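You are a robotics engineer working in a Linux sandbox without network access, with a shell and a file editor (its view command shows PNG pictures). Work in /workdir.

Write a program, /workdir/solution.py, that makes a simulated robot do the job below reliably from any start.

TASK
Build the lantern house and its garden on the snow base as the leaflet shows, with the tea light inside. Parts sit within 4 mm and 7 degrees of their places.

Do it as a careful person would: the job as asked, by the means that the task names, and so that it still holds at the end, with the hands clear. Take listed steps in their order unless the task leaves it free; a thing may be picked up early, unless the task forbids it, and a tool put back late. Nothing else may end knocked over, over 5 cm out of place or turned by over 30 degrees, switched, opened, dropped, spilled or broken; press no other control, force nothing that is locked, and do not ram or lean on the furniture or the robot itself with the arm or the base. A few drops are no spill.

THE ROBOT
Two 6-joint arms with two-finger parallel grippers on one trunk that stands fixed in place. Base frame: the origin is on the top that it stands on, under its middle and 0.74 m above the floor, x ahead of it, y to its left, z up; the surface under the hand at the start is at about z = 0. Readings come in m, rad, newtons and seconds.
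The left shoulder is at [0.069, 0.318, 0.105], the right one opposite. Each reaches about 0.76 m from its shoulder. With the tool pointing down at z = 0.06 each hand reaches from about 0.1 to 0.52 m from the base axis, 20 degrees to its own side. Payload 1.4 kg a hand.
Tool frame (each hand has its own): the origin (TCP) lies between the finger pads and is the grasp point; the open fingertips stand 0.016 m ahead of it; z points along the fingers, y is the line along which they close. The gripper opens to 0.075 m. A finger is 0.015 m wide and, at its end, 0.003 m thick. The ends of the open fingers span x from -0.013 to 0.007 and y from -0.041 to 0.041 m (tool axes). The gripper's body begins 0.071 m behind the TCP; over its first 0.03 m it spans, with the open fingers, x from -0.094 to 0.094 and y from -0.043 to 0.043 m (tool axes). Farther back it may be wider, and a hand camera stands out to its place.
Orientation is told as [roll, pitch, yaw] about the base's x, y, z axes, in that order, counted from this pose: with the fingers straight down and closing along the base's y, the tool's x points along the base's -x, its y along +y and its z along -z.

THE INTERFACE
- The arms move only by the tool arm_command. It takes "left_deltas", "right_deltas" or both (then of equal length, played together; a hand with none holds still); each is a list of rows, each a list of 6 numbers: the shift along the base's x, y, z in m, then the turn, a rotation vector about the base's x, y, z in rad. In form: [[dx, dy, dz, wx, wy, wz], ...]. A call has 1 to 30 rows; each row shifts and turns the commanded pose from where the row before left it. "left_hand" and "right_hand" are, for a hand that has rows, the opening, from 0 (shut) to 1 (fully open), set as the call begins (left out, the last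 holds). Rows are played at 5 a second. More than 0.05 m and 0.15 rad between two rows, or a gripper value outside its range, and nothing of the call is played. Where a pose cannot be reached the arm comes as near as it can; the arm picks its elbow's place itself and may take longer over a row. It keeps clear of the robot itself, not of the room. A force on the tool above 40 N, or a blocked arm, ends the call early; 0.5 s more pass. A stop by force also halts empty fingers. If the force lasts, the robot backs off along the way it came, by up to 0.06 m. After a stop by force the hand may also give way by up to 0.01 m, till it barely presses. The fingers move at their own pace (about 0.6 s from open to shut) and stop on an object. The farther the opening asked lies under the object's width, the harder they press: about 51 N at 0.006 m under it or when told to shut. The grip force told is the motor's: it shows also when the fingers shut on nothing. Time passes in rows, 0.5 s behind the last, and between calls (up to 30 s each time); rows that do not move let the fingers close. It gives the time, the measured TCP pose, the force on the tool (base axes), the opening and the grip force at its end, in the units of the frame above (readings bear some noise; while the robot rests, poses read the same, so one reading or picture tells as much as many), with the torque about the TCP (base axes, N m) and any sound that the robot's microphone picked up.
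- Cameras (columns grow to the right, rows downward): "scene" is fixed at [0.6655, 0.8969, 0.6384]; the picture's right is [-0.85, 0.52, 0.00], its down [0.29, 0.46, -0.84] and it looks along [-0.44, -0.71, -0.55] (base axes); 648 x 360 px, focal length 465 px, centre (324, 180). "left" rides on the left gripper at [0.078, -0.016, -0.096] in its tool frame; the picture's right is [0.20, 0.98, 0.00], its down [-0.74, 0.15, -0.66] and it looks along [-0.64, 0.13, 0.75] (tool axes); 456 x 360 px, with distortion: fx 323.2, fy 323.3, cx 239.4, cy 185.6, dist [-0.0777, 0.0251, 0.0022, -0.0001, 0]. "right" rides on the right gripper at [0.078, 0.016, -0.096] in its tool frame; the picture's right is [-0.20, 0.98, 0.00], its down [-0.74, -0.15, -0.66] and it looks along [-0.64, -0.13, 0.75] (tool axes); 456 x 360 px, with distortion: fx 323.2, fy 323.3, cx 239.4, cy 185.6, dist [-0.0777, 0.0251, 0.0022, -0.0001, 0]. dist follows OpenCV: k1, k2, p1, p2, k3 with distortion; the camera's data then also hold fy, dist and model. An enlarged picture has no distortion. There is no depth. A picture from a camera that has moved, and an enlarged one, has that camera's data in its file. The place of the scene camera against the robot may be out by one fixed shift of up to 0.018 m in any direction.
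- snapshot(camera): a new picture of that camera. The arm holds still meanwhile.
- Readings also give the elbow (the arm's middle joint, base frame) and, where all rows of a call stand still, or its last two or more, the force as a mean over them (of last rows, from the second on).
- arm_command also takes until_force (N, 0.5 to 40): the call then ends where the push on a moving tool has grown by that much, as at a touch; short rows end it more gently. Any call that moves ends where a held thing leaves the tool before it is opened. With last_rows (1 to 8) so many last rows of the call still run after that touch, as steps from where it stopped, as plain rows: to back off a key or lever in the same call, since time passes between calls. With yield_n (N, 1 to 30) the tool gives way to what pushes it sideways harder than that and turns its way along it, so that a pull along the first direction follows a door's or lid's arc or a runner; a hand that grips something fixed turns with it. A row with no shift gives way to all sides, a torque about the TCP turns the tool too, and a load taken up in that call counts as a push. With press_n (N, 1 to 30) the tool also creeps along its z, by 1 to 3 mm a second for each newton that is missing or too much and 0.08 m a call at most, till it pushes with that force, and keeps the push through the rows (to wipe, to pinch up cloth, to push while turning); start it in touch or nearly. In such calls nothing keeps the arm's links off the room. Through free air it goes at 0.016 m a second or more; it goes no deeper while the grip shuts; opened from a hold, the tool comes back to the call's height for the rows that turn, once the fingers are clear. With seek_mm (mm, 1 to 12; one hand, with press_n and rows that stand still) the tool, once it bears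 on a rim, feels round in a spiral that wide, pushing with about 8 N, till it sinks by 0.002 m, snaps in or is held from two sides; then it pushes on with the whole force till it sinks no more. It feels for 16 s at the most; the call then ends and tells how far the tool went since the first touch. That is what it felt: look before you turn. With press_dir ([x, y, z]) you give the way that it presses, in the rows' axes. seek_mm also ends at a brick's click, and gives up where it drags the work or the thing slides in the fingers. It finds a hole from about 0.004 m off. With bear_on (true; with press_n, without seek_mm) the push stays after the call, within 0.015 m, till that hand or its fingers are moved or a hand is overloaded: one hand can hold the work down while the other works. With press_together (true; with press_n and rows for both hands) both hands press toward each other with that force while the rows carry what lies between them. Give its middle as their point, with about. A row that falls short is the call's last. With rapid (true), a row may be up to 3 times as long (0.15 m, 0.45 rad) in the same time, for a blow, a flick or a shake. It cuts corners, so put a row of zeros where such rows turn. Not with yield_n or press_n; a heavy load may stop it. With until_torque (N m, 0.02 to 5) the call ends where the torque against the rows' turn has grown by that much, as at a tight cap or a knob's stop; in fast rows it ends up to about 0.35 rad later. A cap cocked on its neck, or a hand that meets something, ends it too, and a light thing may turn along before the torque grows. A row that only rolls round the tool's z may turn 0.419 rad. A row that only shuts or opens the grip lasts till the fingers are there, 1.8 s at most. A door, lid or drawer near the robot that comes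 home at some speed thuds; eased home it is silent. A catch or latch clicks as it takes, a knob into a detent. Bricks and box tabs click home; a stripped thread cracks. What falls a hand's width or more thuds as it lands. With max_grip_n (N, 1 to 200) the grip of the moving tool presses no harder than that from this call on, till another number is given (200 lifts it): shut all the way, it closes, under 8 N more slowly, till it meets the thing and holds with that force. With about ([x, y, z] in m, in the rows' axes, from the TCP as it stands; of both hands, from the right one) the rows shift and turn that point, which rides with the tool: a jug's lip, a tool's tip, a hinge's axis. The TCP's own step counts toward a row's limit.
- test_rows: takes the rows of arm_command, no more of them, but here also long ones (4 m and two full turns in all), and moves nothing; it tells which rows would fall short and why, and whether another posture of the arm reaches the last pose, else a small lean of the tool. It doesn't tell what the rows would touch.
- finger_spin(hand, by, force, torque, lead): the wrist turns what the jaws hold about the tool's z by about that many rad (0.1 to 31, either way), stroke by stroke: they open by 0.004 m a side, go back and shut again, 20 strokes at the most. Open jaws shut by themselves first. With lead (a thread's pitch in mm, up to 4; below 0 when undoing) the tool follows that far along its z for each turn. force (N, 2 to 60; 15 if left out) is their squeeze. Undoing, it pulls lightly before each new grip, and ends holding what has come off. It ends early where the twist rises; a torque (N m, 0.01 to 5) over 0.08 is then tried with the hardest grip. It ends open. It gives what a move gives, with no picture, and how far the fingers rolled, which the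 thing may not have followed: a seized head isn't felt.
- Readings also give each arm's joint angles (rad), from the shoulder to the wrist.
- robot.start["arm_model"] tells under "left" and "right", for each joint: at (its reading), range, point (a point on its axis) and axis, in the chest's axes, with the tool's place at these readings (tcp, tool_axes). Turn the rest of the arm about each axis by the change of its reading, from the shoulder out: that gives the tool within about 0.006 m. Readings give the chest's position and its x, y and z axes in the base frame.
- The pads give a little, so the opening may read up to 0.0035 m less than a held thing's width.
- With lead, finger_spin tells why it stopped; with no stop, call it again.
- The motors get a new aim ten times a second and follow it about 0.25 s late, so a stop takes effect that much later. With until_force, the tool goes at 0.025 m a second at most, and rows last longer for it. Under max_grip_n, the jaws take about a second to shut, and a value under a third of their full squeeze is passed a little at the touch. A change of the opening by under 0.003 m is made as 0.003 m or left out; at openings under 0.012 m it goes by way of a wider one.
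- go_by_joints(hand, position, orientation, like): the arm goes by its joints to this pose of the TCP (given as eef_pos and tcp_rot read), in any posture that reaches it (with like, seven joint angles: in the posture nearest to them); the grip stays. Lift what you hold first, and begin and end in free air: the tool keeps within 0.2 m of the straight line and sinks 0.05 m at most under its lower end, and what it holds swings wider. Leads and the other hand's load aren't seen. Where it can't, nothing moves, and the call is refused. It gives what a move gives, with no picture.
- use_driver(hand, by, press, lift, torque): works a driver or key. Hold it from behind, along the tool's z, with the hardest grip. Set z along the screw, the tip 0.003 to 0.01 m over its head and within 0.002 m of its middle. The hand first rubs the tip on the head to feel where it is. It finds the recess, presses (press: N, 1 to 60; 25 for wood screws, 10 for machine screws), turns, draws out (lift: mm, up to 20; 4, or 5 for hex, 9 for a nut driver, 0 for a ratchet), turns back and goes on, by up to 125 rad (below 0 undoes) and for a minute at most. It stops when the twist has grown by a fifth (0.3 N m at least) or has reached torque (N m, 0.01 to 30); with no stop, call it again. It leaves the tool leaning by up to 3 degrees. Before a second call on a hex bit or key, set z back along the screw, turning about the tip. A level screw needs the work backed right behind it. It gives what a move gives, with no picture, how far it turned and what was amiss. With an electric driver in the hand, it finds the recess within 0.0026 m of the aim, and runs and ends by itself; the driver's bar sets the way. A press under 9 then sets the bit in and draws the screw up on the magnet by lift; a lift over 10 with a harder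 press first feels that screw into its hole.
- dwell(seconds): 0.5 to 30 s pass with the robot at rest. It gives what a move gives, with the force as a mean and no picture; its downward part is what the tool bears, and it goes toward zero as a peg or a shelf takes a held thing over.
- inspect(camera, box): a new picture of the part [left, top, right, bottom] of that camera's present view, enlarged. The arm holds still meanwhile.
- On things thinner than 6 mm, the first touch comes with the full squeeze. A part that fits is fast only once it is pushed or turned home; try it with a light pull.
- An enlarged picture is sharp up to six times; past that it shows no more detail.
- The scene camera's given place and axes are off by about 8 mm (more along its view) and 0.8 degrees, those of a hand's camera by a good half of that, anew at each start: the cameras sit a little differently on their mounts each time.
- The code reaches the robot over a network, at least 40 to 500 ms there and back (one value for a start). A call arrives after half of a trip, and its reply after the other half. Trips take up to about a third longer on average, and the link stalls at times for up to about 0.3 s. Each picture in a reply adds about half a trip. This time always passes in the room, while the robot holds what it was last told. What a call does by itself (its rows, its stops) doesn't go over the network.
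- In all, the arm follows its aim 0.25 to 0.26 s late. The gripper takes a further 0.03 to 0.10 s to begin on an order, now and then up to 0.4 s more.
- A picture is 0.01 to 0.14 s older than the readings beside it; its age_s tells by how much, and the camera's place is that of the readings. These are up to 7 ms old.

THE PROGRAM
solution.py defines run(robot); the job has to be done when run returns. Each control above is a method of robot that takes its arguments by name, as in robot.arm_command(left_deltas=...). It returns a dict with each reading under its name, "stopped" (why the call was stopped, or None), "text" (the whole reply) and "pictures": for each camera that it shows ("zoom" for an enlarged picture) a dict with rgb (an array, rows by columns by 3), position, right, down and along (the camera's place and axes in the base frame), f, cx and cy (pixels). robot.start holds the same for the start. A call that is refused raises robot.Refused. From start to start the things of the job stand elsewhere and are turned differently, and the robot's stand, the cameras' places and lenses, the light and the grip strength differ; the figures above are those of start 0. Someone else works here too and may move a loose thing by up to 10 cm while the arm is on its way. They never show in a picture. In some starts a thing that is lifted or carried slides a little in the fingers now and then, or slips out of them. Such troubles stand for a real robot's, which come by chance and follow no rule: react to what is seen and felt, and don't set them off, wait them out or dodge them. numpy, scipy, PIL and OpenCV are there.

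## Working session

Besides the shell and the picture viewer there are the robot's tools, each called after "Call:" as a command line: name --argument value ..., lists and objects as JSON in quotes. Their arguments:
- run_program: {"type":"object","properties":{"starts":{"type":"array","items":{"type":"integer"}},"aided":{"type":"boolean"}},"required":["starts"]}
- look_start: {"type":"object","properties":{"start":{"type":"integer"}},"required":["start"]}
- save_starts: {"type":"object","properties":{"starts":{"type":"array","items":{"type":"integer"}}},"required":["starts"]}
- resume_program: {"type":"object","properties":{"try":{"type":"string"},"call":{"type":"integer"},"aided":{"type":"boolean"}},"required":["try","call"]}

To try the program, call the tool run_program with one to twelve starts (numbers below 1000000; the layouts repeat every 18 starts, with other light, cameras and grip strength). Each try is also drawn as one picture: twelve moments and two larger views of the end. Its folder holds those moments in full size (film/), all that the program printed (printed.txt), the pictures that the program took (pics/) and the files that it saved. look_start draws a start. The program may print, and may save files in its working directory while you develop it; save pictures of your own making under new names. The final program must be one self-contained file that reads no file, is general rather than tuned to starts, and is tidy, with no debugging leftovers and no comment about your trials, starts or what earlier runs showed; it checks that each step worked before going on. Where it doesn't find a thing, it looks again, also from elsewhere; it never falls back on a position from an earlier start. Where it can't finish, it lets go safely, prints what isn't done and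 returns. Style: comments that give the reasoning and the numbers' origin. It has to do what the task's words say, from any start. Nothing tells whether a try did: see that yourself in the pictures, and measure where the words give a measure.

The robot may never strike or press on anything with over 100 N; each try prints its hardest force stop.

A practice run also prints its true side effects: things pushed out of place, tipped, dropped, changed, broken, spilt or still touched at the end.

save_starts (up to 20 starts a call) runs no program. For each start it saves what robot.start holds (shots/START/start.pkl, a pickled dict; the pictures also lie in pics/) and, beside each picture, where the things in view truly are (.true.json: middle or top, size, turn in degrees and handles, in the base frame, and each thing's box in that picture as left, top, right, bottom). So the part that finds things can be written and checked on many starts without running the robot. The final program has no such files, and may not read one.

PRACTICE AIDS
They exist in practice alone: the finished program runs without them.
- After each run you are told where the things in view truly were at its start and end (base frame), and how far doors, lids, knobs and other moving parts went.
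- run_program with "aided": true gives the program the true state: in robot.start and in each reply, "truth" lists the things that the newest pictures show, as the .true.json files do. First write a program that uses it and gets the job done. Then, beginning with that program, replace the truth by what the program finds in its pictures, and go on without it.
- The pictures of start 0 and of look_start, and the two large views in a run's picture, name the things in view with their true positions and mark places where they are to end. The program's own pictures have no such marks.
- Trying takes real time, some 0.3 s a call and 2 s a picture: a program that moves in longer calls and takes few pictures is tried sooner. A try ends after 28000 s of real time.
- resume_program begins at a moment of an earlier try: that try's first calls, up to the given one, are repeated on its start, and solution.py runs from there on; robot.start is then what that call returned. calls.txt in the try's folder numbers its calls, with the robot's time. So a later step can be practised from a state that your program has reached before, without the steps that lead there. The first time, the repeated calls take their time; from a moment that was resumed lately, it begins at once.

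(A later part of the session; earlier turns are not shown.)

```bash
cd /workdir; cat src/d_kit.py src/d_tool.py
```

```text
# ---------------------------------------------------------------- the kit
# Sizes are in mm, measured by fitting each shape to close pictures of the part; the places are the leaflet's.
# A part's origin is the middle of its foot. The base's x runs to the right and its y away from the garden path.

BASE_TOP, TAB, PEG_DEPTH = 20, 9.5, 10
WELL, WELL_RADIUS, WELL_DEPTH = (-5, 15), 19.7, 4.5
SLOTS = {"left wall": (-47.5, 15, 90), "right wall": (37.5, 15, 90), "red gable": (-5, -27, 0),
         "white gable": (-5, 57, 0), "fence": (-78, -66, 0)}
HOLES = {"star": (-98, -18), "small tree": (95, 50), "tall tree": (-98, 45), "snowman": (92, -40)}
RACK_SLOTS = {"white gable": 105, "red gable": 50, "right wall": -5, "left wall": -60, "fence": -115}
BLOCK_TOP = 16
STAR_HOLE = (35, 0)


def spot(x, y, z, yaw=0):
    return standing(x * MM, y * MM, z * MM, yaw * DEG)


def cut(x, y, length, width, top, paint):
    """The rim of a rectangular opening in a top face."""
    return Mark([(u, v, top) for u, v in rectangle(x - length / 2, x + length / 2, y - width / 2, y + width / 2)[::-1]], EZ, paint)


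def bore(x, y, radius, top, paint):
    return Mark([(u, v, top) for u, v in arc(radius, x, y, 360, 20, 18)], EZ, paint)


def ball(radius, z, paint, x=0, y=0):
    return turned(arc(radius, 0, z, -80, 80, 17 if radius > 5 else 5), paint, spot(x, y, 0))


def peg(top):
    return turned([(3, 0), (4, 1), (4, top)], WOOD)


def plate(right_half, paint, *windows):
    """A plate on its tab. Heights count from the shoulder; the windows are printed on both faces."""
    pieces = [Solid(mirrored([(25, 0), (25, TAB)] + [(x, z + TAB) for x, z in right_half]), 5, paint)]
    for x0, x1, z0, z1 in windows:
        for s in (1, -1):
            pieces.append(Mark([(s * x, -s * 2.5, z + TAB) for x, z in rectangle(x0, x1, z0, z1)[::-1]], -s * EY, paint))
    return pieces


def base_body():
    slots = [cut(x, y, *((5.4, 50.4) if yaw else (50.4, 5.4)), BASE_TOP, WHITE) for x, y, yaw in SLOTS.values()]
    holes = [bore(x, y, 4.25, BASE_TOP, WHITE) for x, y in HOLES.values()]
    path = cut(-5, -57.5, 28, 51, BASE_TOP, WHITE)
    return Body(block(260, 170, BASE_TOP), bore(*WELL, WELL_RADIUS, BASE_TOP, WHITE), path, *slots, *holes)


def fence_body():
    pickets = [p for x in (30, 15, 0) for p in ((x + 4, 8), (x + 4, 30.5), (x, 35), (x - 4, 30.5), (x - 4, 8))]
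    return Body(*plate([(36, 0), (36, 8)] + pickets[:-2], WOOD), Solid(rectangle(-36, 36, 18.5 + TAB, 24.3 + TAB), 4, WOOD))


def roof_body():
    slopes = Solid([(0, 57.6), (57.5, 0), (60, 2.6), (0, 62.6), (-60, 2.6), (-57.5, 0)], 110, SLATE)
    return Body(slopes, Solid(rectangle(-9, 9, 59, 79), 110), bore(0, 0, 4.3, 79, WHITE))


def star_body():
    points = [arc((18, 7.9)[k % 2], 0, 95, 90 + 36 * k, 0, 1)[0] for k in range(10)]
    return Body(peg(89), Solid(points, 9, GOLD))


def snowman_body():
    """He looks along -y."""
    nose = turned([(2.2, 12), (0.3, 22)], ORANGE, spot(0, 0, 54.1) @ turn(0, np.pi / 2))
    coals = [ball(1.4, z, BLACK, x, y) for x, y, z in
             ((4.7, -11.5, 58.3), (-4.7, -11.5, 58.3), (0, -16.2, 20), (0, -18, 27), (0, -17, 33.8))]
    return Body(peg(11), ball(18, 27.8, WHITE), ball(13, 54.1, WHITE), rod(11.4, 42.6, 45.7, BLUE),
                turned([(3, 66), (3, 75), (2, 76)], WOOD), nose, *coals)


def leaflet_body():
    """The board leans back from y = -96 at its foot to y = 96 at its top."""
    return Body(Solid([(-96.5, 2), (-93, 0), (96.5, 263), (93, 265)], 420, WHITE, turn(2, np.pi / 2)))


class Thing:
    """Something on the table. Its pose is kept against its `host`: the thing or the arm that bears it, if any."""

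    def __init__(self, name, body, turns=1, rests=(0,), grips=(), depth=0, guises=None):
        self.name, self.body, self.grips, self.depth = name, body, grips, depth * MM
        self.round = turns == ROUND
        self.printed = name == "leaflet" or name in SLOTS
        self.turns, self.guises = (turn(2, np.arange(n) * 2 * np.pi / n) for n in (turns, guises or turns))
        self.rests = np.array([shift(z=-apply(T, body.edges[:, 0])[:, 2].min()) @ T for T in turn(0, np.array(rests) * DEG)])
        self.host, self.on_host = None, None
        self.goal_host, self.on_goal_host = None, None

    @property
    def pose(self):
        return self.on_host if self.host is None else self.host.pose @ self.on_host

    @pose.setter
    def pose(self, T):
        self.on_host = T if self.host is None else inv(self.host.pose) @ T

    @property
    def found(self):
        return self.on_host is not None

    @property
    def goal(self):
        return self.goal_host.pose @ self.on_goal_host

    def put(self, host, T):
        self.host = host
        self.pose = T


ROUND = 24                                               # a round part is tried at so many turns about its axis


def kit():
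    """The things by name.

    turns: in how many turns about its axis a part is the same. guises: in how many its outline alone is.
    rests: the tilts (degrees) at which it can rest.
    grips: points (x, z) between the finger pads, the part's width there and a price for using that grip.
    depth: how far it sinks into its seat.
    """
    gable = [(45, 0), (45, 65), (0, 110)]
    wall = Body(*plate([(39, 0), (39, 62.5)], RED, (4.9, 31.4, 20.5, 48.8), (-31.4, -4.9, 20.5, 48.8)))
    tea_light = Body(turned([(18, 0), (19, 1), (19, 18.3), (18, 20)]), turned([(2.8, 20), (4.5, 26), (3.2, 32), (0.5, 38)], AMBER))
    small_tree = [(16.5, 20), (16.5, 23), (9.9, 38.3), (13.1, 38.3), (5.9, 55.4), (8.5, 55.4), (1.1, 75)]
    tall_tree = [(22, 20), (22, 25), (13.3, 50), (17.5, 50), (7.85, 78), (11.3, 78), (1, 110)]
    things = [
        Thing("base", base_body(), guises=2),
        Thing("leaflet", leaflet_body()),
        Thing("rack", Body(block(110, 270, BLOCK_TOP, BEECH))),
        Thing("garden block", Body(block(115, 210, BLOCK_TOP, BEECH))),
        Thing("tea light", tea_light, ROUND, (0, 90), [(0, 16, 38, 0)], WELL_DEPTH),
        Thing("left wall", wall, 2, (0, 90), [(0, 57, 5, 0)], TAB),
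        Thing("right wall", wall, 2, (0, 90), [(0, 57, 5, 0)], TAB),
        Thing("red gable", Body(*plate(gable, RED, (-15.2, 15.2, 0.5, 47.5), (-13.2, 13.2, 55.7, 84))), 2, (0, 90),
              [(0, 98, 5, 0)], TAB),
        Thing("white gable", Body(*plate(gable, WHITE, (-15.2, 15.2, 33.7, 66))), 2, (0, 90), [(0, 98, 5, 0)], TAB),
        Thing("roof", roof_body(), 2, (0, 135), [(0, 72, 18, 0)], 8),
        Thing("chimney", Body(peg(11.5), rod(8.5, 11.5, 39, ORANGE), rod(10.4, 39, 42.5)), ROUND, (0, 86, 180),
              [(0, 40.5, 20.8, 0)], 11.5),
        Thing("star", star_body(), 2, (0, 90), [(0, 95, 9, 0)], PEG_DEPTH),
        Thing("small tree", Body(peg(20), turned(small_tree, LIGHT_GREEN)), ROUND, (0, 102),
              [(0, 22, 33, 0), (0, 38.5, 26.2, 0.3)], PEG_DEPTH),
        Thing("tall tree", Body(peg(20), turned(tall_tree, DARK_GREEN)), ROUND, (0, 100),
              [(0, 23, 44, 0), (0, 50, 35, 0.3)], PEG_DEPTH),
        Thing("snowman", snowman_body(), 1, (0, 102), [(0, 27.8, 36, 0), (0, 54.1, 26, 0.5)], PEG_DEPTH, guises=ROUND),
        Thing("fence", fence_body(), 2, (0, 90), [(0, 33, 5, 0)], TAB),
        Thing("hat", Body(turned([(13.5, 0), (13.5, 3), (9.5, 3), (9.5, 18)], BLACK)), ROUND, (0, 105, 180), [(0, 13, 19, 0)], 9),
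    ]
    things = {thing.name: thing for thing in things}
    goals = {name: ("base", spot(x, y, BASE_TOP - TAB, yaw)) for name, (x, y, yaw) in SLOTS.items()}
    goals.update({name: ("base", spot(x, y, BASE_TOP - PEG_DEPTH)) for name, (x, y) in HOLES.items()})
    goals.update({"tea light": ("base", spot(*WELL, BASE_TOP - WELL_DEPTH)), "roof": ("base", spot(*WELL, 72.4)),
                  "chimney": ("roof", spot(0, 0, 67.5)), "hat": ("snowman", spot(0, 0, 67))})
    for name, (host, T) in goals.items():
        things[name].goal_host, things[name].on_goal_host = things[host], T
    return things


# ---------------------------------------------------------------- the gripper and the links
# A finger (mm, tool frame), measured in side views of the gripper. One edge runs straight along x = 6; the columns
# give z, the x of the slanted edge and the thickness.

FINGER = np.array([(16, -5.3, 2.6), (0, -19.5, 5.4), (-9.6, -29, 7.2), (-30, -49, 14.8), (-40, -60, 20),
                   (-58, -93, 28), (-70, -93, 30)]) * MM
FINGER_EDGE = 6 * MM
PAD = np.array([-2.5, 0, 8]) * MM                        # the point of the pads that is laid on a part's grip


def finger_balls():
    """Balls (x, y, z, radius) that fill the finger at +y when it is shut."""
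    balls = []
    for z in np.array([14.5, 9, 2, -6, -15, -25, -36, -48, -60]) * MM:
        radius = np.interp(-z, -FINGER[:, 0], FINGER[:, 2]) / 2
        far = np.interp(radius / 2 - z, -FINGER[:, 0], FINGER[:, 1])
        count = int(np.ceil((FINGER_EDGE - far - 2 * radius) / max(0.006, 1.3 * radius))) + 1
        balls += [(x, radius, z, radius) for x in np.linspace(far + radius, FINGER_EDGE - radius, count)]
    return np.array(balls)


FINGER_BALLS = finger_balls()
PALM_BALLS = np.array([(x, y, -0.082, 0.012) for x in np.linspace(-0.083, -0.007, 6) for y in np.linspace(-0.033, 0.033, 5)]
                      + [(-0.044, 0, z, 0.032) for z in (-0.112, -0.14, -0.17)] + [(-0.083, 0, -0.1, 0.018)])
LINK_BALLS = (np.array([(0, 0, z, 0.045) for z in np.linspace(0.05, UPPER_ARM, 5)]),
              np.array([(x, 0, 0.06, 0.045) for x in np.linspace(0.03, FOREARM[0], 6)]),
              np.array([(0, 0, 0.035, 0.04), (0.045, 0, 0, 0.04), (0.045, 0, 0.035, 0.035)]))
LINK_COUNT = sum(map(len, LINK_BALLS))


def tool_balls(hand, gap):
    """Balls that fill the gripper with its fingers `gap` apart, and the camera on its stalk."""
    finger = FINGER_BALLS + [0, gap / 2, 0, 0]
    stalk = np.linspace([-0.01, 0, -0.12, 0.008], [0.065, -0.014 * SIDE[hand], -0.11, 0.008], 7)
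    camera = [(0.083, -0.017 * SIDE[hand], -0.105, 0.018)]
    return np.vstack([finger, finger * [1, -1, 1, 1], PALM_BALLS, stalk, camera])


def finger_lines(gap):
    """The edges of both fingers that the hand's own camera sees against the table."""
    z, far, thickness = FINGER[:4].T
    outer = np.stack([0 * z + FINGER_EDGE, gap / 2 + thickness, z], 1)[::-1]
    inner = np.stack([far, 0 * z + gap / 2, z], 1)
    tip = [(FINGER_EDGE, gap / 2, z[0])]
    marks = []
    for s in (1, -1):
        marks.append(Mark((np.vstack([outer, tip]) * [1, s, 1] / MM)[::s], EX, BLACK, closed=False))
        marks.append(Mark((np.vstack([tip, inner]) * [1, s, 1] / MM)[::s], -s * EY, BLACK, closed=False))
    return Body(*marks)


def gripper_lumps(gap):
    """Corners of convex lumps that together cover what the camera sees of its own gripper."""
    rings = [[(x, gap / 2 + y, z) for x in (FINGER_EDGE, far) for y in (0, thickness)] for z, far, thickness in FINGER]
    lumps = [np.array(a + b) * [1, s, 1] for a, b in zip(rings, rings[1:]) for s in (1, -1)]
    return lumps + [np.stack(combinations([-0.094, 0.005], [-0.046, 0.046], [-0.069, -0.08]), 1)]
```

```bash
cd /workdir; cat src/e_vision.py
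```

```text
# ---------------------------------------------------------------- pictures

FAINT_EDGE = 0.03                                        # change of colour a pixel, against the colour, of a faint edge
SHADE = np.float32([1, -0.04, 0.07])
EDGE_NOISE = 1.0                                         # pixels; generous, as neighbouring edge points err alike


def likeness(tones, paint, upward=0.0):
    """How well (0 to 1) each tone agrees with a paint, or with its own row of paints.

    The less a face points upward, the darker it may be; shade is warm, as it is lit by the oak top.
    """
    paint = np.asarray(paint, np.float32)
    miss = tones - paint[..., :3]
    shade = np.clip(-miss[..., 0], 0, 1 - 0.7 * np.float32(upward))
    miss = (miss + shade[..., None] * SHADE) / paint[..., [3, 4, 4]]
    return np.exp(-np.einsum("...i,...i", miss, miss) / 4)


def sample(image, pixels, outside=None):
    """The image's values at pixels (... x 2) that need not be whole."""
    flat = np.reshape(pixels, (-1, 2))
    grid = np.zeros((len(flat) // 512 + 1, 512, 2), np.float32)
    grid.reshape(-1, 2)[:len(flat)] = flat
    values = cv2.remap(image, grid, None, cv2.INTER_LINEAR, borderValue=outside or 0,
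                       borderMode=cv2.BORDER_REPLICATE if outside is None else cv2.BORDER_CONSTANT)
    return values.reshape((-1,) + image.shape[2:])[:len(flat)].reshape(np.shape(pixels)[:-1] + image.shape[2:])


class Lens:
    def __init__(self, data):
        self.focal = np.array([data["f"], data.get("fy") or data["f"]])
        self.centre = np.array([data["cx"], data["cy"]])
        self.distortion = np.zeros(5) if data.get("dist") is None else np.array(data["dist"])
        self.size = np.array(np.shape(data["rgb"])[1::-1])

    def bend(self, xy):
        k1, k2, p1, p2, _ = self.distortion
        x, y = xy[..., 0], xy[..., 1]
        r2 = x * x + y * y
        grow = 1 + k1 * r2 + k2 * r2 * r2
        return np.stack([x * grow + 2 * p1 * x * y + p2 * (r2 + 2 * x * x), y * grow + p1 * (r2 + 2 * y * y) + 2 * p2 * x * y], -1)

    def pixels(self, seen):
        """Pixels of points given in the camera's frame."""
        return self.bend(np.clip(seen[..., :2] / np.maximum(seen[..., 2:], MM), -3, 3)) * self.focal + self.centre

    def rays(self, pixels):
        xy = bent = (pixels - self.centre) / self.focal
        for _ in range(3):
            xy = xy + bent - self.bend(xy)
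        return np.insert(xy, 2, 1, -1)

    def cover(self, lumps, grow):
        """A mask of the convex lumps with these corners (camera frame), grown by some pixels."""
        mask = np.zeros(self.size[::-1], np.uint8)
        for corners in lumps:
            corners = corners[corners[:, 2] > 0.01]
            if len(corners):
                cv2.fillConvexPoly(mask, cv2.convexHull(np.round(self.pixels(corners)).astype(np.int32)), 1)
        return cv2.dilate(mask, np.ones((2 * grow + 1,) * 2, np.uint8)).astype(np.float32)


class Picture:
    """`pose` is the camera's; `blind` marks the pixels of the own gripper and `known` those that need no explaining."""

    def __init__(self, data, pose):
        self.lens, self.pose = Lens(data), pose
        self.rgb = np.asarray(data["rgb"], np.float32)
        logs = np.log(self.rgb / self.white() + 0.06).astype(np.float32)
        self.tones = np.dstack([logs.mean(-1), logs[..., 0] - logs[..., 1], logs[..., 2] - logs[..., 1]])
        self.blind = np.zeros(self.rgb.shape[:2], np.float32)
        self.known = likeness(self.tones, OAK, 1)

    def white(self):
        """Exposure and colour cast change from picture to picture; the oak top, or else the lightest spot, tells them."""
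        colours = self.rgb[::3, ::3].reshape(-1, 3) + 1
        red, blue = np.log(colours[:, 0] / colours[:, 1]), np.log(colours[:, 2] / colours[:, 1])
        oak = (np.abs(red - blue - 0.55) < 0.2) & (np.abs(red - 0.17) < 0.12) & (colours[:, 1] > 40)
        return np.median(colours[oak], 0) / [0.63, 0.52, 0.39] if oak.mean() > 0.03 else np.percentile(colours, 97, 0)

    def pixels(self, points):
        return self.lens.pixels((points - place_of(self.pose)) @ self.pose[:3, :3])

    def on_level(self, pixels, height):
        """Where the rays through these pixels reach the given height."""
        ray = self.lens.rays(pixels) @ self.pose[:3, :3].T
        return place_of(self.pose) + ray * ((height - self.pose[2, 3]) / np.minimum(ray[..., 2], -0.05))[..., None]

    def shows(self, pixels):
        return sample(self.blind, pixels, outside=1) < 0.01

    def explain(self, things, robot_lumps):
        """Mark the table, the robot and these things as known, so that a search is not drawn to them."""
        to_camera = inv(self.pose)
        self.known = np.maximum(likeness(self.tones, OAK, 1), self.lens.cover([apply(to_camera, x) for x in robot_lumps], 3))
        for thing in things:
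            mask = self.lens.cover([apply(to_camera @ thing.pose, thing.body.sketch[:, 0])], 2)
            at = np.nonzero(mask)
            like = [likeness(self.tones[at], paint) for paint in np.unique(thing.body.skin_paint, axis=0)]
            self.known[at] = np.maximum(self.known[at], 1 if thing.printed else np.minimum(2 * np.max(like, 0), 1))

    def news(self, pixels, paints):
        """How much these pixels speak for something of these paints that is not yet known."""
        return likeness(sample(self.tones, pixels), paints) * (1 - sample(self.known, pixels, outside=1))


# ---------------------------------------------------------------- fitting a body's edges into pictures

def outward(rows, eye):
    """The direction across each edge, square to the line of sight, that leads out of the body."""
    point, direction, _, _, out = rows.transpose(1, 0, 2)
    across = unit(np.cross(direction, point - eye))
    return across * np.where((across * out).sum(1) < 0, -1, 1)[:, None]


class Outline:
    """The edges of a body that a picture should show, and where along each one's normal the picture has an edge."""

    def __init__(self, picture, body, T, obstacles, reach):
        eye = place_of(inv(T) @ picture.pose)
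        point, _, face_a, face_b, _ = body.edges.transpose(1, 0, 2)
        front_a, front_b = (((eye - point) * face).sum(1) > 0 for face in (face_a, face_b))
        crease = front_a & front_b & ((face_a * face_b).sum(1) < 0.5)
        wanted = face_b.any(1) | (reach <= 6 or not body.solids)       # marks lie too close together for a wide look
        k = np.nonzero(((front_a != front_b) | crease) & wanted)[0]
        k = k[picture.shows(picture.pixels(apply(T, point[k])))]
        lifted = apply(T, point[k] + 0.7 * MM * unit(face_a[k] + face_b[k]))
        k = k[~hidden(place_of(picture.pose), lifted, [(body, T, 0), *obstacles])]
        rows = carried(T, body.edges[k])
        out = outward(rows, place_of(picture.pose))
        a_within = np.where(crease[k], ((rows[:, 2] - rows[:, 3]) * out).sum(1) < 0, front_a[k])
        self.picture, self.points, self.paints, self.creases = picture, point[k], body.edge_paint[k], crease[k]
        self.upward = np.where(a_within[:, None], rows[:, 2:4, 2], rows[:, 3:1:-1, 2])
        self.pixels, self.normals = picture.pixels(rows[:, 0]), unit((out @ picture.pose[:3, :3])[:, :2])
        self.targets, self.plain = self.find(reach)

    def find(self, reach):
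        """The likeliest edge within `reach` pixels of each point, and how plain it is (0 to 1)."""
        steps = np.arange(-2 * reach - 6, 2 * reach + 7) / 2
        pixels = self.pixels[:, None] + steps[:, None] * self.normals[:, None]
        sideways = self.normals[:, None, ::-1] * [1, -1]
        colours = sum(sample(self.picture.rgb, pixels + s * sideways) for s in (-1, 0, 1)) / 3
        smooth = colours[:, :-2] + 2 * colours[:, 1:-1] + colours[:, 2:]
        slope = norm(smooth[:, 2:] - smooth[:, :-2])[:, 3:-3] / 4
        middle, before, after = slope[:, 1:-1], slope[:, :-2], slope[:, 2:]
        contrast = middle / (norm(colours[:, :-12] + colours[:, 12:]) / 2 + 30)
        tones, seen = sample(self.picture.tones, pixels), self.picture.shows(pixels)
        inner, outer = (likeness(tones, self.paints[:, None], self.upward[:, n, None]) for n in (0, 1))
        inner, outer = np.maximum(inner[:, :-12], inner[:, 2:-10]), outer[:, 12:]
        plain = contrast ** 2 / (contrast ** 2 + FAINT_EDGE ** 2) * (0.1 + 0.9 * inner)
        plain *= (middle >= before) & (middle > after) & seen[:, 2:-10] & seen[:, 10:-2]
        beyond = np.where(self.creases[:, None], 0.2 + outer, 1 - 0.6 * outer)
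        best = (plain * beyond * contrast ** 0.3 * np.exp(-(steps[6:-6] / reach) ** 2)).argmax(1)
        at = np.arange(len(best)), best
        peak = np.clip((after - before)[at] / np.maximum(2 * middle - before - after, 1e-6)[at] / 4, -0.25, 0.25)
        return self.pixels + (steps[6:-6][best] + peak)[:, None] * self.normals, plain[at]

    def linearise(self, T, frame):
        """How each edge's miss (pixels) changes with a small step of the pose T in `frame`, and the miss itself."""
        points = apply(T, self.points)
        seen = apply(inv(self.picture.pose), points)
        pull = np.c_[self.normals, -(self.normals * seen[:, :2]).sum(1) / seen[:, 2]] * self.picture.lens.focal[0] / seen[:, 2:]
        pull = pull @ (inv(self.picture.pose) @ frame)[:3, :3]
        return (np.c_[pull, np.cross(apply(inv(frame), points), pull)],
                ((self.targets - self.picture.pixels(points)) * self.normals).sum(1))


class Fit:
    """A pose fitted to edges, with the number (`count`) and share (`support`) of the edges that were met."""

    def __init__(self, body, T, pictures, doubt, frame=None, reaches=(6, 4, 3, 2, 2), obstacles=(), start=None):
        """T is the pose expected, to within `doubt`: three shifts and three turns about the axes of `frame`."""
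        prior = np.diag(np.asarray(doubt, float) ** -2)
        frame = pose(p=apply(T, body.middle[None])[0]) if frame is None else frame
        self.pose = T if start is None else start
        for reach in reaches:
            self.outlines = [Outline(picture, body, self.pose, obstacles, reach) for picture in pictures]
            plain = np.concatenate([o.plain for o in self.outlines])
            for scale in reach * np.array([0.6, 0.35, 0.25, 0.25]):
                A, miss = (np.concatenate(x) for x in zip(*(o.linearise(self.pose, frame) for o in self.outlines)))
                weight = plain / (1 + (miss / scale) ** 2) ** 2 / EDGE_NOISE ** 2
                strayed = step_between(np.eye(4), inv(frame) @ self.pose @ inv(T) @ frame)
                self.information = (A.T * weight) @ A
                step = np.linalg.solve(self.information + prior, (A.T * weight) @ miss - prior @ strayed)
                self.pose = frame @ stepped(np.eye(4), step) @ inv(frame) @ self.pose
        met = ((plain > 0.3) & (np.abs(miss) < 1))[~np.concatenate([o.creases for o in self.outlines])]
        self.count, self.support = met.sum(), met.sum() / (len(met) + 5)


# ---------------------------------------------------------------- searching pictures for a body

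def agreement(pictures, body, poses, depth):
    """For each pose, how far the pictures show the body's paints up to `depth` inside its outline and not outside."""
    total, weight = np.zeros(len(poses)), np.zeros(len(poses))
    point, _, face_a, face_b, _ = body.sketch.transpose(1, 0, 2)
    depths = depth * (0.618 * np.arange(len(point)) % 1)
    for picture in pictures:
        seen = inv(picture.pose) @ poses
        middle = apply(seen, body.middle[None])[:, 0]
        bound = picture.lens.size / 2 + picture.lens.focal * body.radius / np.maximum(middle[:, 2:], 0.05) / 2
        near = np.nonzero((np.abs(picture.lens.pixels(middle) - picture.lens.size / 2) < bound).all(1))[0]
        eye = place_of(inv(seen[near]))
        front_a, front_b = (eye @ face.T > (point * face).sum(1) for face in (face_a, face_b))
        k, j = np.nonzero(front_a != front_b)
        out = outward(body.sketch[j], eye[k]) * (depths[j] + 1.5 * norm(point[j] - eye[k]) / picture.lens.focal[0])[:, None]
        R, p = seen[near, :3, :3][k], seen[near, :3, 3][k]
        inner, outer = (picture.lens.pixels(np.einsum("nij,nj->ni", R, point[j] + s * out) + p) for s in (-1, 1))
        share = picture.shows(inner) / np.bincount(k)[k]
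        value = picture.news(inner, body.sketch_paint[j]) * (1 - 0.95 * picture.news(outer, body.sketch_paint[j]))
        total[near] += np.bincount(k, share * value, len(near))
        weight[near] += np.bincount(k, share, len(near))
    return total / (weight + 0.5)


def guesses(pictures, body, rests, count):
    """Resting poses that lay a random point of the body's skin on a random pixel of that paint."""
    poses = []
    paints, which = np.unique(body.skin_paint, axis=0, return_inverse=True)
    for n, paint in enumerate(paints):
        pixels = [np.stack(combinations(*(np.arange(1, size, 2) for size in p.lens.size)), 1) for p in pictures]
        odds = [p.news(at, paint) ** 3 * p.shows(at) for p, at in zip(pictures, pixels)]
        for picture, at, chance in zip(pictures, pixels, odds):
            share = int(count / len(paints) * np.sqrt(chance.sum()) / (sum(np.sqrt(x.sum()) for x in odds) + 1))
            if share:
                T = turn(2, RANDOM.uniform(0, 2 * np.pi, share)) @ RANDOM.choice(rests, share)
                point = apply(T, RANDOM.choice(body.skin[which == n, :1], share))[:, 0]
                ground = picture.on_level(RANDOM.choice(at, share, p=chance / chance.sum()), point[:, 2])
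                poses.append(pose(p=(ground - point) * [1, 1, 0]) @ T)
    return np.vstack(poses + [np.zeros((0, 4, 4))])


def refine(pictures, thing, poses, possible, loose=0.0, keep=4):
    """The best few distinct poses, with their agreement, after shaking the guesses about less and less.

    They stay on their level unless `loose` (rad) allows for cameras that point otherwise than thought.
    """
    body = thing.body
    marks = body.middle + body.radius * np.eye(3)
    for size, count in ((0.3, 48), (0.2, 32), (0.13, 20), (0.08, 12), (0.05, 8), (0.03, 6), (0.015, keep)):
        poses = poses[possible(poses)]
        value = agreement(pictures, body, poses, max(size, 0.1) * body.radius)
        order = np.argsort(-value)[:1000]
        places, best = apply(poses, marks), []
        while len(order) and len(best) < count:
            best.append(order[0])
            twins = apply(poses[order[0]] @ thing.guises, marks)
            order = order[norm(places[order, None] - twins).max(2).min(1) > 0.5 * body.radius]
        poses, value = poses[best], value[best]
        if count == keep or not len(poses):
            return poses, value
        poses = np.repeat(poses, 900 // count, 0)
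        shake = RANDOM.normal(size=(len(poses), 6)) * size * RANDOM.uniform(0.1, 1, (len(poses), 1))
        shake[::900 // count] = 0
        shake *= [body.radius, body.radius, 5 * loose * body.radius, 5 * loose, 5 * loose, 1]
        poses = stepped(poses @ pose(p=body.middle), shake) @ pose(p=-body.middle)
```

```bash
cd /workdir; cat src/f_arm.py src/g_plan.py src/h_scene.py
```

```text
# ---------------------------------------------------------------- an arm as it truly stands
# The motors read each joint a few degrees off, shoulder and elbow sag with reach, and the camera sits a little off
# its mount. These fourteen errors are fitted to pictures of the fingers and of the base.

USUAL_ERRORS = np.r_[np.zeros(6), 0.04, 0.03, np.zeros(6)]
ERROR_SPREAD = np.r_[[2.2 * DEG] * 6, 0.015, 0.015, [4 * MM] * 3, [0.4 * DEG] * 3]
PLAY = np.r_[[0.6 * MM] * 3, [0.15 * DEG] * 3]           # what such a fit leaves unexplained at the camera


def camera_pose(data):
    return pose(np.stack([data["right"], data["down"], data["along"]], 1), data["position"])


def joint_errors(errors, q):
    """True joint angles less their readings."""
    elbow, wrist = (x[..., None] for x in hand_reach(q))
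    return errors[:6] + (elbow + wrist) * errors[6] * np.eye(6)[1] + wrist * errors[7] * np.eye(6)[2]


class Sighting:
    """Where a camera saw the base from joint readings q or, without q, its own fingers."""

    def __init__(self, arm, picture, fit, q=None):
        self.arm, self.q, self.seen = arm, q, inv(picture.pose) @ fit.pose
        play = np.diag(PLAY ** 2) * (0.01 if q is None else 1)
        spread = np.linalg.inv(fit.information + np.diag(ERROR_SPREAD[8:] ** -2) / 100) + play
        self.weight = np.linalg.inv(np.linalg.cholesky(spread))

    def miss(self, errors, base):
        mount = self.arm.nominal_mount @ stepped(np.eye(4), errors[8:])
        tool = base if self.q is None else forward(self.arm.hand, self.q + joint_errors(errors, self.q))
        return self.weight @ step_between(np.eye(4), inv(tool @ mount) @ base @ inv(self.seen))


def calibrate(arms, sightings, base):
    """Fit the arms' errors to the sightings. Gives the pose of the base, which lies flat on the table."""
    def misses(x):
        errors = {arm: USUAL_ERRORS + ERROR_SPREAD * e for arm, e in zip(arms, x[3:].reshape(len(arms), -1))}
        T = standing(x[0] / 100, x[1] / 100, 0, x[2] / 30)
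        each = [s.miss(errors[s.arm], T) for s in sightings]
        return np.concatenate([x[3:]] + [miss / (1 + miss @ miss / 40) ** 0.25 for miss in each])

    first = np.r_[100 * base[:2, 3], 30 * yaw_of(base), *[(arm.errors - USUAL_ERRORS) / ERROR_SPREAD for arm in arms]]
    x = least_squares(misses, first, xtol=1e-4, ftol=1e-4).x
    for arm, e in zip(arms, x[3:].reshape(len(arms), -1)):
        arm.errors = USUAL_ERRORS + ERROR_SPREAD * e
    return standing(x[0] / 100, x[1] / 100, 0, x[2] / 30)


class Trouble(Exception):
    """A step did not work out."""


class Arm:
    """One arm. Poses and joint angles are the true ones, as far as they are known, unless they are called readings."""

    def __init__(self, robot, hand):
        self.robot, self.hand = robot, hand
        self.errors, self.doubt = USUAL_ERRORS, 0.025     # doubt: how far the hand may be from where it is thought
        self.load = None
        self.read(robot.start)
        self.command = self.reading
        self.lens = Lens(robot.start["pictures"][hand])
        self.nominal_mount = inv(self.reading) @ camera_pose(robot.start["pictures"][hand])

    def read(self, reply):
        R = Rotation.from_euler("xyz", reply[self.hand + "_tcp_rot"]).as_matrix()
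        self.reading = pose(R, reply[self.hand + "_eef_pos"]) @ FINGERS_DOWN
        self.gap, self.force = reply[self.hand + "_finger_gap"], np.array(reply[self.hand + "_wrist_force"])

    def joints_at(self, reading):
        q = inverse(self.hand, reading)[0]
        return q + joint_errors(self.errors, q)

    def readings_of(self, q):
        return q - joint_errors(self.errors, q - joint_errors(self.errors, q))

    @property
    def q(self):
        return self.joints_at(self.reading)

    @property
    def pose(self):
        return forward(self.hand, self.q)

    @property
    def mount(self):
        return self.nominal_mount @ stepped(np.eye(4), self.errors[8:])

    def reach(self, T):
        """Joint angles for tool poses, and how far they stay from their ends, be it truly or as read."""
        q, room = inverse(self.hand, T)
        return q, np.minimum(room, joint_room(self.readings_of(q)))

    def send(self, commands, **options):
        """Play the commanded poses, which are readings. Gives the reason if the robot ended the move early."""
        for first in range(0, len(commands), 30):
            batch = np.array([self.command, *commands[first:first + 30]])
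            reply = self.robot.arm_command(**{self.hand + "_deltas": step_between(batch[:-1], batch[1:]).tolist()}, **options)
            self.read(reply)
            self.command = batch[-1]
            short = [text for text in reply["text"].splitlines() if "out of reach" in text]
            if reply["stopped"] or short:
                self.command = self.reading
                return reply["stopped"] or short[0]

    def play(self, path, rest=1):
        """Go through the joint angles, one row for each, and stand still for `rest` rows."""
        commands = forward(self.hand, self.readings_of(np.array([*path] + [path[-1]] * rest)))
        first = line(self.command, commands[0], 0.045, 0.14)
        stopped = self.send([*first, *commands[1:]])
        if stopped:
            raise Trouble(f"the {self.hand} arm stopped: {stopped}")

    def set_gap(self, gap, rows=2):
        self.send([self.command] * rows, **{self.hand + "_hand": float(np.clip(gap / FULL_GAP, 0, 1))})

    def blind(self, gap):
        """The pixels that the gripper covers."""
        return self.lens.cover([apply(inv(self.mount), lump) for lump in gripper_lumps(gap)], 2)

    def look(self):
        return Shot(self, self.robot.snapshot(camera=self.hand)["pictures"][self.hand])

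    def balls(self, q, gap, load=None):
        """Centres and radii of the balls of the links, then the gripper, then a load: (body, pose in the tool)."""
        in_tool = tool_balls(self.hand, gap)
        if load:
            skin = load[0].skin[::len(load[0].skin) // 250 + 1, 0]
            in_tool = np.vstack([in_tool, np.insert(apply(load[1], skin), 3, 0, 1)])
        groups = LINK_BALLS + (in_tool,)
        centres = [apply(T, balls[:, :3]) for T, balls in zip(link_frames(self.hand, q), groups)]
        return np.concatenate(centres, -2), np.concatenate([balls[:, 3] for balls in groups])

    def as_obstacles(self, margin):
        centres, radii = self.balls(self.q, self.gap)
        return [(Balls(centres[k], radii[k]), np.eye(4), margin) for k in (slice(LINK_COUNT), slice(LINK_COUNT, None))]


class Shot(Picture):
    """A picture from a hand's camera."""

    def __init__(self, arm, data):
        super().__init__(data, None)
        self.arm, self.gap = arm, arm.gap
        self.reading = camera_pose(data) @ inv(arm.nominal_mount)
        self.locate()

    def locate(self):
        self.q = self.arm.joints_at(self.reading)
        self.pose = forward(self.arm.hand, self.q) @ self.arm.mount
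        self.blind = self.arm.blind(self.gap)

    def sight_fingers(self):
        """The camera may sit up to 9 mm off, which is more than a finger's thickness, so the fit starts from many places."""
        fingers, tool = finger_lines(self.gap), forward(self.arm.hand, self.q)
        self.blind = 0 * self.blind
        starts = self.pose @ shift(*combinations(*[np.linspace(-7, 7, 5) * MM] * 2)) @ inv(self.pose) @ tool
        fits = [Fit(fingers, tool, [self], ERROR_SPREAD[8:], self.pose, (10, 8, 5, 3, 3), start=T) for T in starts]
        fit = max(fits, key=lambda fit: fit.count)
        return [Sighting(self.arm, self, fit)] if fit.support > 0.4 else []


# ---------------------------------------------------------------- keeping clear

CEILING = 0.125                                          # no loose thing is taller, so a hand above it is safe from moved ones
TRAVEL_GAP = 0.02
JOINT_LEVER = np.array([0.35, 0.4, 0.3, 0.2, 0.18, 0.1])  # about how far the hand moves with a radian of each joint
FOOT = Body(block(72, 200, 12), rod(45, 0, 150))
MAST = Body(rod(50, 0, 90), rod(42, 0, 700, at=spot(0, 0, 60) @ turn(1, -0.29)))
WALL = Body(block(2400, 400, 1200))
# The cameras cannot look behind the robot, where walls and shelves may stand; the arms stay out of there.
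UNSEEN = [(WALL, spot(-430, 0, 0, 90), 0)] + [(WALL, spot(x, s * y, 0), 0) for s in (1, -1) for x, y in ((-1250, 630), (0, 960))]


def foot_pose(hand):
    return pose(p=arm_foot(hand) * [1, 1, 0])


def gaps(arm, q, obstacles, gap, load=None):
    """For each posture, the least gap to the table, the obstacles and the arm's own links, and its lowest height."""
    centres, radii = arm.balls(q, gap, load)
    low = (centres[..., 2] - radii).min(1)
    hand, hand_radii = centres[:, LINK_COUNT - 3:], radii[LINK_COUNT - 3:]
    result = [clearance(centres, radii, obstacles), clearance(hand, hand_radii, [(FOOT, foot_pose(arm.hand), 0)])]
    upper = apply(inv(link_frames(arm.hand, q)[0]), hand)
    upper[..., 2] -= np.clip(upper[..., 2], 0, UPPER_ARM)
    return np.min(result + [(norm(upper) - hand_radii).min(1) - 0.05, low + 5 * MM], 0), low


def dense(corners, spacing=0.006):
    """Postures close together on the straight lines between these."""
    lengths = np.r_[0, np.cumsum(norm(np.diff(corners, axis=0) * JOINT_LEVER))]
    at = np.linspace(0, lengths[-1], int(lengths[-1] / spacing) + 2)
    return np.stack([np.interp(at, lengths, joint) for joint in np.transpose(corners)], 1)


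def paced(hand, path, strides=0.04):
    """Rows along a dense path that move the hand by `strides` at most, and less at its start and end."""
    T = forward(hand, path)
    steps = step_between(T[:-1], T[1:])
    lengths = np.maximum(norm(steps[:, :3]), 0.3 * norm(steps[:, 3:])) + 1e-9
    gone = np.cumsum(lengths)
    strides = np.minimum(strides, 0.008 + 0.5 * np.minimum(gone, gone[-1] - gone))
    rows = np.r_[0, np.cumsum(lengths / strides)]
    at = np.linspace(0, rows[-1], int(rows[-1]) + 2)[1:]
    return np.stack([np.interp(at, rows, joint) for joint in path.T], 1)


def lifted(arm, q, count):
    """Postures above this one. The wrist cannot point straight down high up, so they also lean outward and draw in."""
    T = forward(arm.hand, q)
    out = unit((place_of(T) - arm_foot(arm.hand)) * [1, 1, 0])
    rise, lean, draw = RANDOM.uniform([0.015, -0.3, -0.3], [0.2, 1, 1], (count, 3)).T
    lean, draw = (np.maximum(x, 0)[:, None] * rise[:, None] for x in (lean, draw))
    q, room = arm.reach(stepped(T, np.c_[rise[:, None] * EZ - draw * out, 5 * lean * np.cross(out, EZ)]))
    return q[room > 0.03]


def route(arm, start, goal, obstacles, gap, load=None):
    """Rows of joint angles from start to goal, or None. Away from both ends they keep a wide gap and stay high."""
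    ends = np.array([start, goal])
    end_poses, (end_gaps, end_lows) = forward(arm.hand, ends), gaps(arm, ends, obstacles, gap, load)
    least_room = min(0.03, joint_room(ends).min() - 0.01)

    def leeway(q):
        """The gap at each posture, or -1 where it is too small or the hand too low."""
        apart = step_between(end_poses[:, None], forward(arm.hand, q))
        turned_by = 0.05 * norm(apart[..., 3:])
        needed = (end_gaps[:, None] - 2 * MM + 0.1 * (norm(apart[..., :3]) + turned_by)).min(0)
        floor = (end_lows[:, None] - 0.012 + 1.2 * norm(apart[..., :2]) + turned_by).min(0)
        have, low = gaps(arm, q, obstacles, gap, load)
        free = (have >= np.minimum(needed, TRAVEL_GAP)) & (low >= np.minimum(floor, CEILING)) & (joint_room(q) > least_room)
        return np.where(free, np.maximum(have, 0), -1)

    for spread in (0.1, 0.3, 0.6):
        above = np.vstack([ends, lifted(arm, start, 50), lifted(arm, goal, 50)])
        a, b = RANDOM.choice(above, (2, 100))
        nodes = np.vstack([above[2:], a + RANDOM.random((100, 1)) * (b - a) + RANDOM.normal(0, spread, (100, 6))])
        nodes = np.vstack([ends, nodes[leeway(nodes) >= 0]])
        lengths, checked = cdist(nodes * JOINT_LEVER, nodes * JOINT_LEVER) + 0.01, set()
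        for _ in range(150):
            following = dijkstra(lengths, indices=1, return_predecessors=True)[1]
            chain = [0]
            while following[chain[-1]] >= 0:
                chain.append(following[chain[-1]])
            if chain[-1] != 1:
                break
            for i, j in zip(chain, chain[1:]):
                if (i, j) not in checked and leeway(dense(nodes[[i, j]], 0.012)).min() < 0:
                    lengths[i, j] = lengths[j, i] = np.inf
                    lengths[[i, j]] *= 1.03                  # other ways through these two are less likely to be free too
                    lengths[:, [i, j]] *= 1.03
                    break
                checked.add((i, j))
            else:
                path = dense(nodes[chain])
                return paced(arm.hand, path, np.clip(1.2 * leeway(path)[1:], 0.01, 0.04))


# ---------------------------------------------------------------- where to look from

def views(arm, points, obstacles, distances, gap, load=None, count=3000):
    """Free postures above the ceiling that look at some of the points, and which points each of them shows."""
    azimuth, roll, tilt, distance, offset = RANDOM.uniform([0, 0, 0, distances[0], 0], [2 * np.pi, 2 * np.pi, 1, distances[1], 0.3], (count, 5)).T
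    cameras = (pose(p=RANDOM.choice(points, count)) @ turn(2, azimuth) @ turn(1, np.pi - tilt) @ turn(2, roll)
               @ shift(z=-distance) @ turn(0, -offset))
    q, room = arm.reach(cameras @ inv(arm.mount))
    q, cameras = q[room > 0.1][:500], cameras[room > 0.1][:500]
    have, low = gaps(arm, q, obstacles, gap, load)
    free = (have > TRAVEL_GAP) & (low > CEILING + arm.doubt)
    q, seen = q[free], apply(inv(cameras[free]), points)
    margin = cv2.dilate(np.pad(arm.blind(gap)[1:-1, 1:-1], 1, constant_values=1), np.ones((21, 21), np.uint8))
    return q, (sample(margin, arm.lens.pixels(seen), outside=1) < 0.01) & (norm(seen) < 1.5 * distances[1])


# ---------------------------------------------------------------- finding the things

# Joint angles after the first. Surveying, the camera looks down from 0.49 m and the hand stays within 0.21 m of the foot.
SURVEYING = [-0.70, 1.62, 1.44, 1.05, 1.85]
PARKED = [-0.25, 0.75, 0.35, 1.57, 0.0]
SWEEP_END, SWEEP_STEP = 40 * DEG, 35 * DEG


class Scene:
    """What is known of the table, and the looks that find it out."""

    def __init__(self, robot):
        self.arms = [Arm(robot, hand) for hand in HANDS]
        self.things = kit()
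        self.base, self.leaflet = self.things["base"], self.things["leaflet"]
        self.shots, self.sightings = [], []
        self.parking = {arm: np.r_[max(arm.q[0], 0), PARKED] for arm in self.arms}
        for arm in self.arms:
            self.sightings += Shot(arm, robot.start["pictures"][arm.hand]).sight_fingers()

    def other(self, arm):
        return self.arms[arm is self.arms[0]]

    def bodies(self, but=()):
        return [(t.body, t.pose, 0) for t in self.things.values() if t.found and t not in but]

    def obstacles(self, arm, but=()):
        """Everything that this arm must keep clear of. The room's wall is right behind the leaflet."""
        other = self.other(arm)
        fixed = [(MAST, np.eye(4), 0), (FOOT, foot_pose(other.hand), 0), *UNSEEN, *other.as_obstacles(0.015)]
        if self.leaflet.found:
            fixed.append((WALL, self.leaflet.pose @ spot(0, 290, 0), 0))
        return [(body, T, margin + arm.doubt) for body, T, margin in fixed + self.bodies([arm.load, *but])]

    def travel(self, arm, goal, but=(), rest=1):
        load = arm.load and (arm.load.body, arm.load.on_host)
        rows = route(arm, arm.q, goal, self.obstacles(arm, but), arm.gap, load)
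        if rows is None:
            raise Trouble(f"the {arm.hand} arm finds no free way")
        arm.play(rows, rest)

    def park(self, arm):
        if np.abs(arm.q - self.parking[arm]).max() > 0.15:
            self.travel(arm, self.parking[arm], rest=0)

    def look(self, arm):
        self.shots.append(arm.look())
        return self.shots[-1]

    def look_from(self, arm, postures, rest=2):
        """Take a picture from the first of these postures that the arm can get to."""
        self.park(self.other(arm))
        for q in postures[:3]:
            try:
                self.travel(arm, q, rest=rest)
                return self.look(arm)
            except Trouble:
                pass

    def first_sweep(self):
        """Nothing is known yet, so each arm draws in over its foot and only turns from there towards the middle."""
        for arm in self.arms:
            q = arm.q
            rise = inverse(arm.hand, stepped(arm.pose, np.r_[0.03 * EZ, turn(2, -SIDE[arm.hand] * q[0])[:3, :3] @ EY * -0.12]))[0]
            arm.play(paced(arm.hand, dense([q, rise, [q[0], -0.5, 1.6, 1.3, *q[4:]], [q[0], *SURVEYING]])))
        for arm in self.arms:
            start = arm.q[0]
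            for swing in np.linspace(start, SWEEP_END, int(np.ceil((SWEEP_END - start) / SWEEP_STEP)) + 1):
                arm.play(paced(arm.hand, dense([arm.q, [swing, *SURVEYING]])), rest=2)
                self.look(arm)
            arm.play(paced(arm.hand, dense([arm.q, [self.parking[arm][0], *SURVEYING], self.parking[arm]])), rest=0)

    def within_reach(self, poses):
        x, y, z = place_of(poses).T
        return (x > -0.15) & (np.hypot(x - arm_foot("left")[0], np.maximum(np.abs(y) - arm_foot("left")[1], 0)) < 0.68)

    def sight_base(self, shot):
        """Find the base in one picture, however the camera may point, and keep what that tells about the arm."""
        def possible(T):
            near = norm(place_of(T) - place_of(self.base.pose)) < 0.12 if self.base.found else self.within_reach(T)
            return near & (np.abs(T[:, 2, 3]) < 0.06) & (tilt_of(T) < 0.15)

        poses = refine([shot], self.base, guesses([shot], self.base.body, self.base.rests, 3000), possible, 0.07, 3)[0]
        starts = [T @ guise for T in poses for guise in self.base.guises] + [self.base.pose] * self.base.found
        fits = [Fit(self.base.body, T, [shot], [0.03] * 3 + [0.1] * 3, shot.pose, (16, 10, 7, 6, 4, 3, 2)) for T in starts]
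        fit = max(fits, key=lambda fit: fit.support * fit.count, default=None)
        if fit and fit.support > 0.75 and fit.count > 170:
            self.sightings.append(Sighting(shot.arm, shot, fit, inverse(shot.arm.hand, shot.reading)[0]))
            self.base.pose = calibrate(self.arms, self.sightings, self.base.pose if self.base.found else fit.pose)
            for each in self.shots:
                each.locate()

    def sighted(self, arm):
        return [s.q for s in self.sightings if s.arm is arm and s.q is not None]

    def calibrate_arm(self, arm, wanted=4):
        """Look at the base from postures that differ as much as may be."""
        wanted += len(self.sighted(arm))
        for _ in range(8):
            points = apply(self.base.pose, self.base.body.skin[self.base.body.skin[:, 1, 2] > 0.5, 0][::3])
            q, shown = views(arm, points, self.obstacles(arm), (0.22, 0.55), arm.gap, count=20000)
            novelty = cdist(q, np.reshape(self.sighted(arm) + [arm.q], (-1, 6))).min(1)
            shot = self.look_from(arm, q[np.argsort(-np.minimum(shown.mean(1), 0.7) * 6 - np.minimum(novelty, 2))])
            if shot:
                self.sight_base(shot)
            if len(self.sighted(arm)) >= wanted:
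                arm.doubt = 0
                return

    def search(self, thing, shots, near=None, body=None):
        """The best fit of a thing that rests on the table, in these pictures."""
        def possible(T):
            return self.within_reach(T) if near is None else norm(place_of(T) - near) < 0.15

        poses, values = refine(shots, thing, guesses(shots, thing.body, thing.rests, 3000), possible)
        fits = [Fit(thing.body, T, shots, [0.02, 0.02, 0.003, 0.01, 0.01, 0.2], obstacles=self.bodies([thing]),
                    reaches=(10, 7, 6, 4, 3)) for T in poses]
        return max(zip(fits, values), key=lambda x: x[0].support * x[1], default=(None, 0))

    def survey(self):
        self.first_sweep()
        for shot in self.shots:
            self.sight_base(shot)
        if not self.base.found:
            raise Trouble("the base is nowhere to be seen")
        shots = [shot for shot in self.shots if self.sighted(shot.arm)]
        for shot in shots:
            shot.explain([self.base], [])
        fit, value = self.search(self.leaflet, shots)
        print("leaflet", fit.support, fit.count, value, place_of(fit.pose), yaw_of(fit.pose) / DEG)
        self.leaflet.pose = fit.pose
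        for arm in self.arms:
            self.calibrate_arm(arm)

    def table_points(self):
        """Places on the table, within reach, where a loose thing could stand."""
        x, y = combinations(np.arange(-0.1, 0.72, 0.03), np.arange(-0.69, 0.7, 0.03))
        points = np.stack([x, y, 0.02 + 0 * x], 1)
        walls = UNSEEN + [(WALL, self.leaflet.pose @ spot(0, 290, 0), 0), (MAST, np.eye(4), 0)]
        walls.append((WALL, self.leaflet.pose @ spot(0, 600, 0), 0))
        return points[self.within_reach(pose(p=points)) & (clearance(points[:, None], np.zeros(1), walls) > 0.02)]

    def look_around(self, points, shots, distances=(0.3, 0.45)):
        """Take the picture that shows most of those points that the shots show least."""
        wanted = np.ones(len(points))
        for shot in shots:
            eye = place_of(shot.pose)
            shown = shot.shows(shot.pixels(points)) & ~hidden(eye, points + 0.01 * EZ, self.bodies())
            wanted *= 1 - shown * np.clip(1.3 - norm(points - eye), 0, 0.8)
        options = []
        for arm in self.arms:
            q, shown = views(arm, points, self.obstacles(arm), distances, arm.gap, count=10000)
            gain = (shown @ wanted) * (1 if self.shots[-1].arm is arm else 0.8)
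            if len(q) and not arm.doubt:
                options.append((gain.max(), arm, q[np.argsort(-gain)]))
        for _, arm, postures in sorted(options, key=lambda option: -option[0]):
            shot = self.look_from(arm, postures)
            if shot:
                return shot
```

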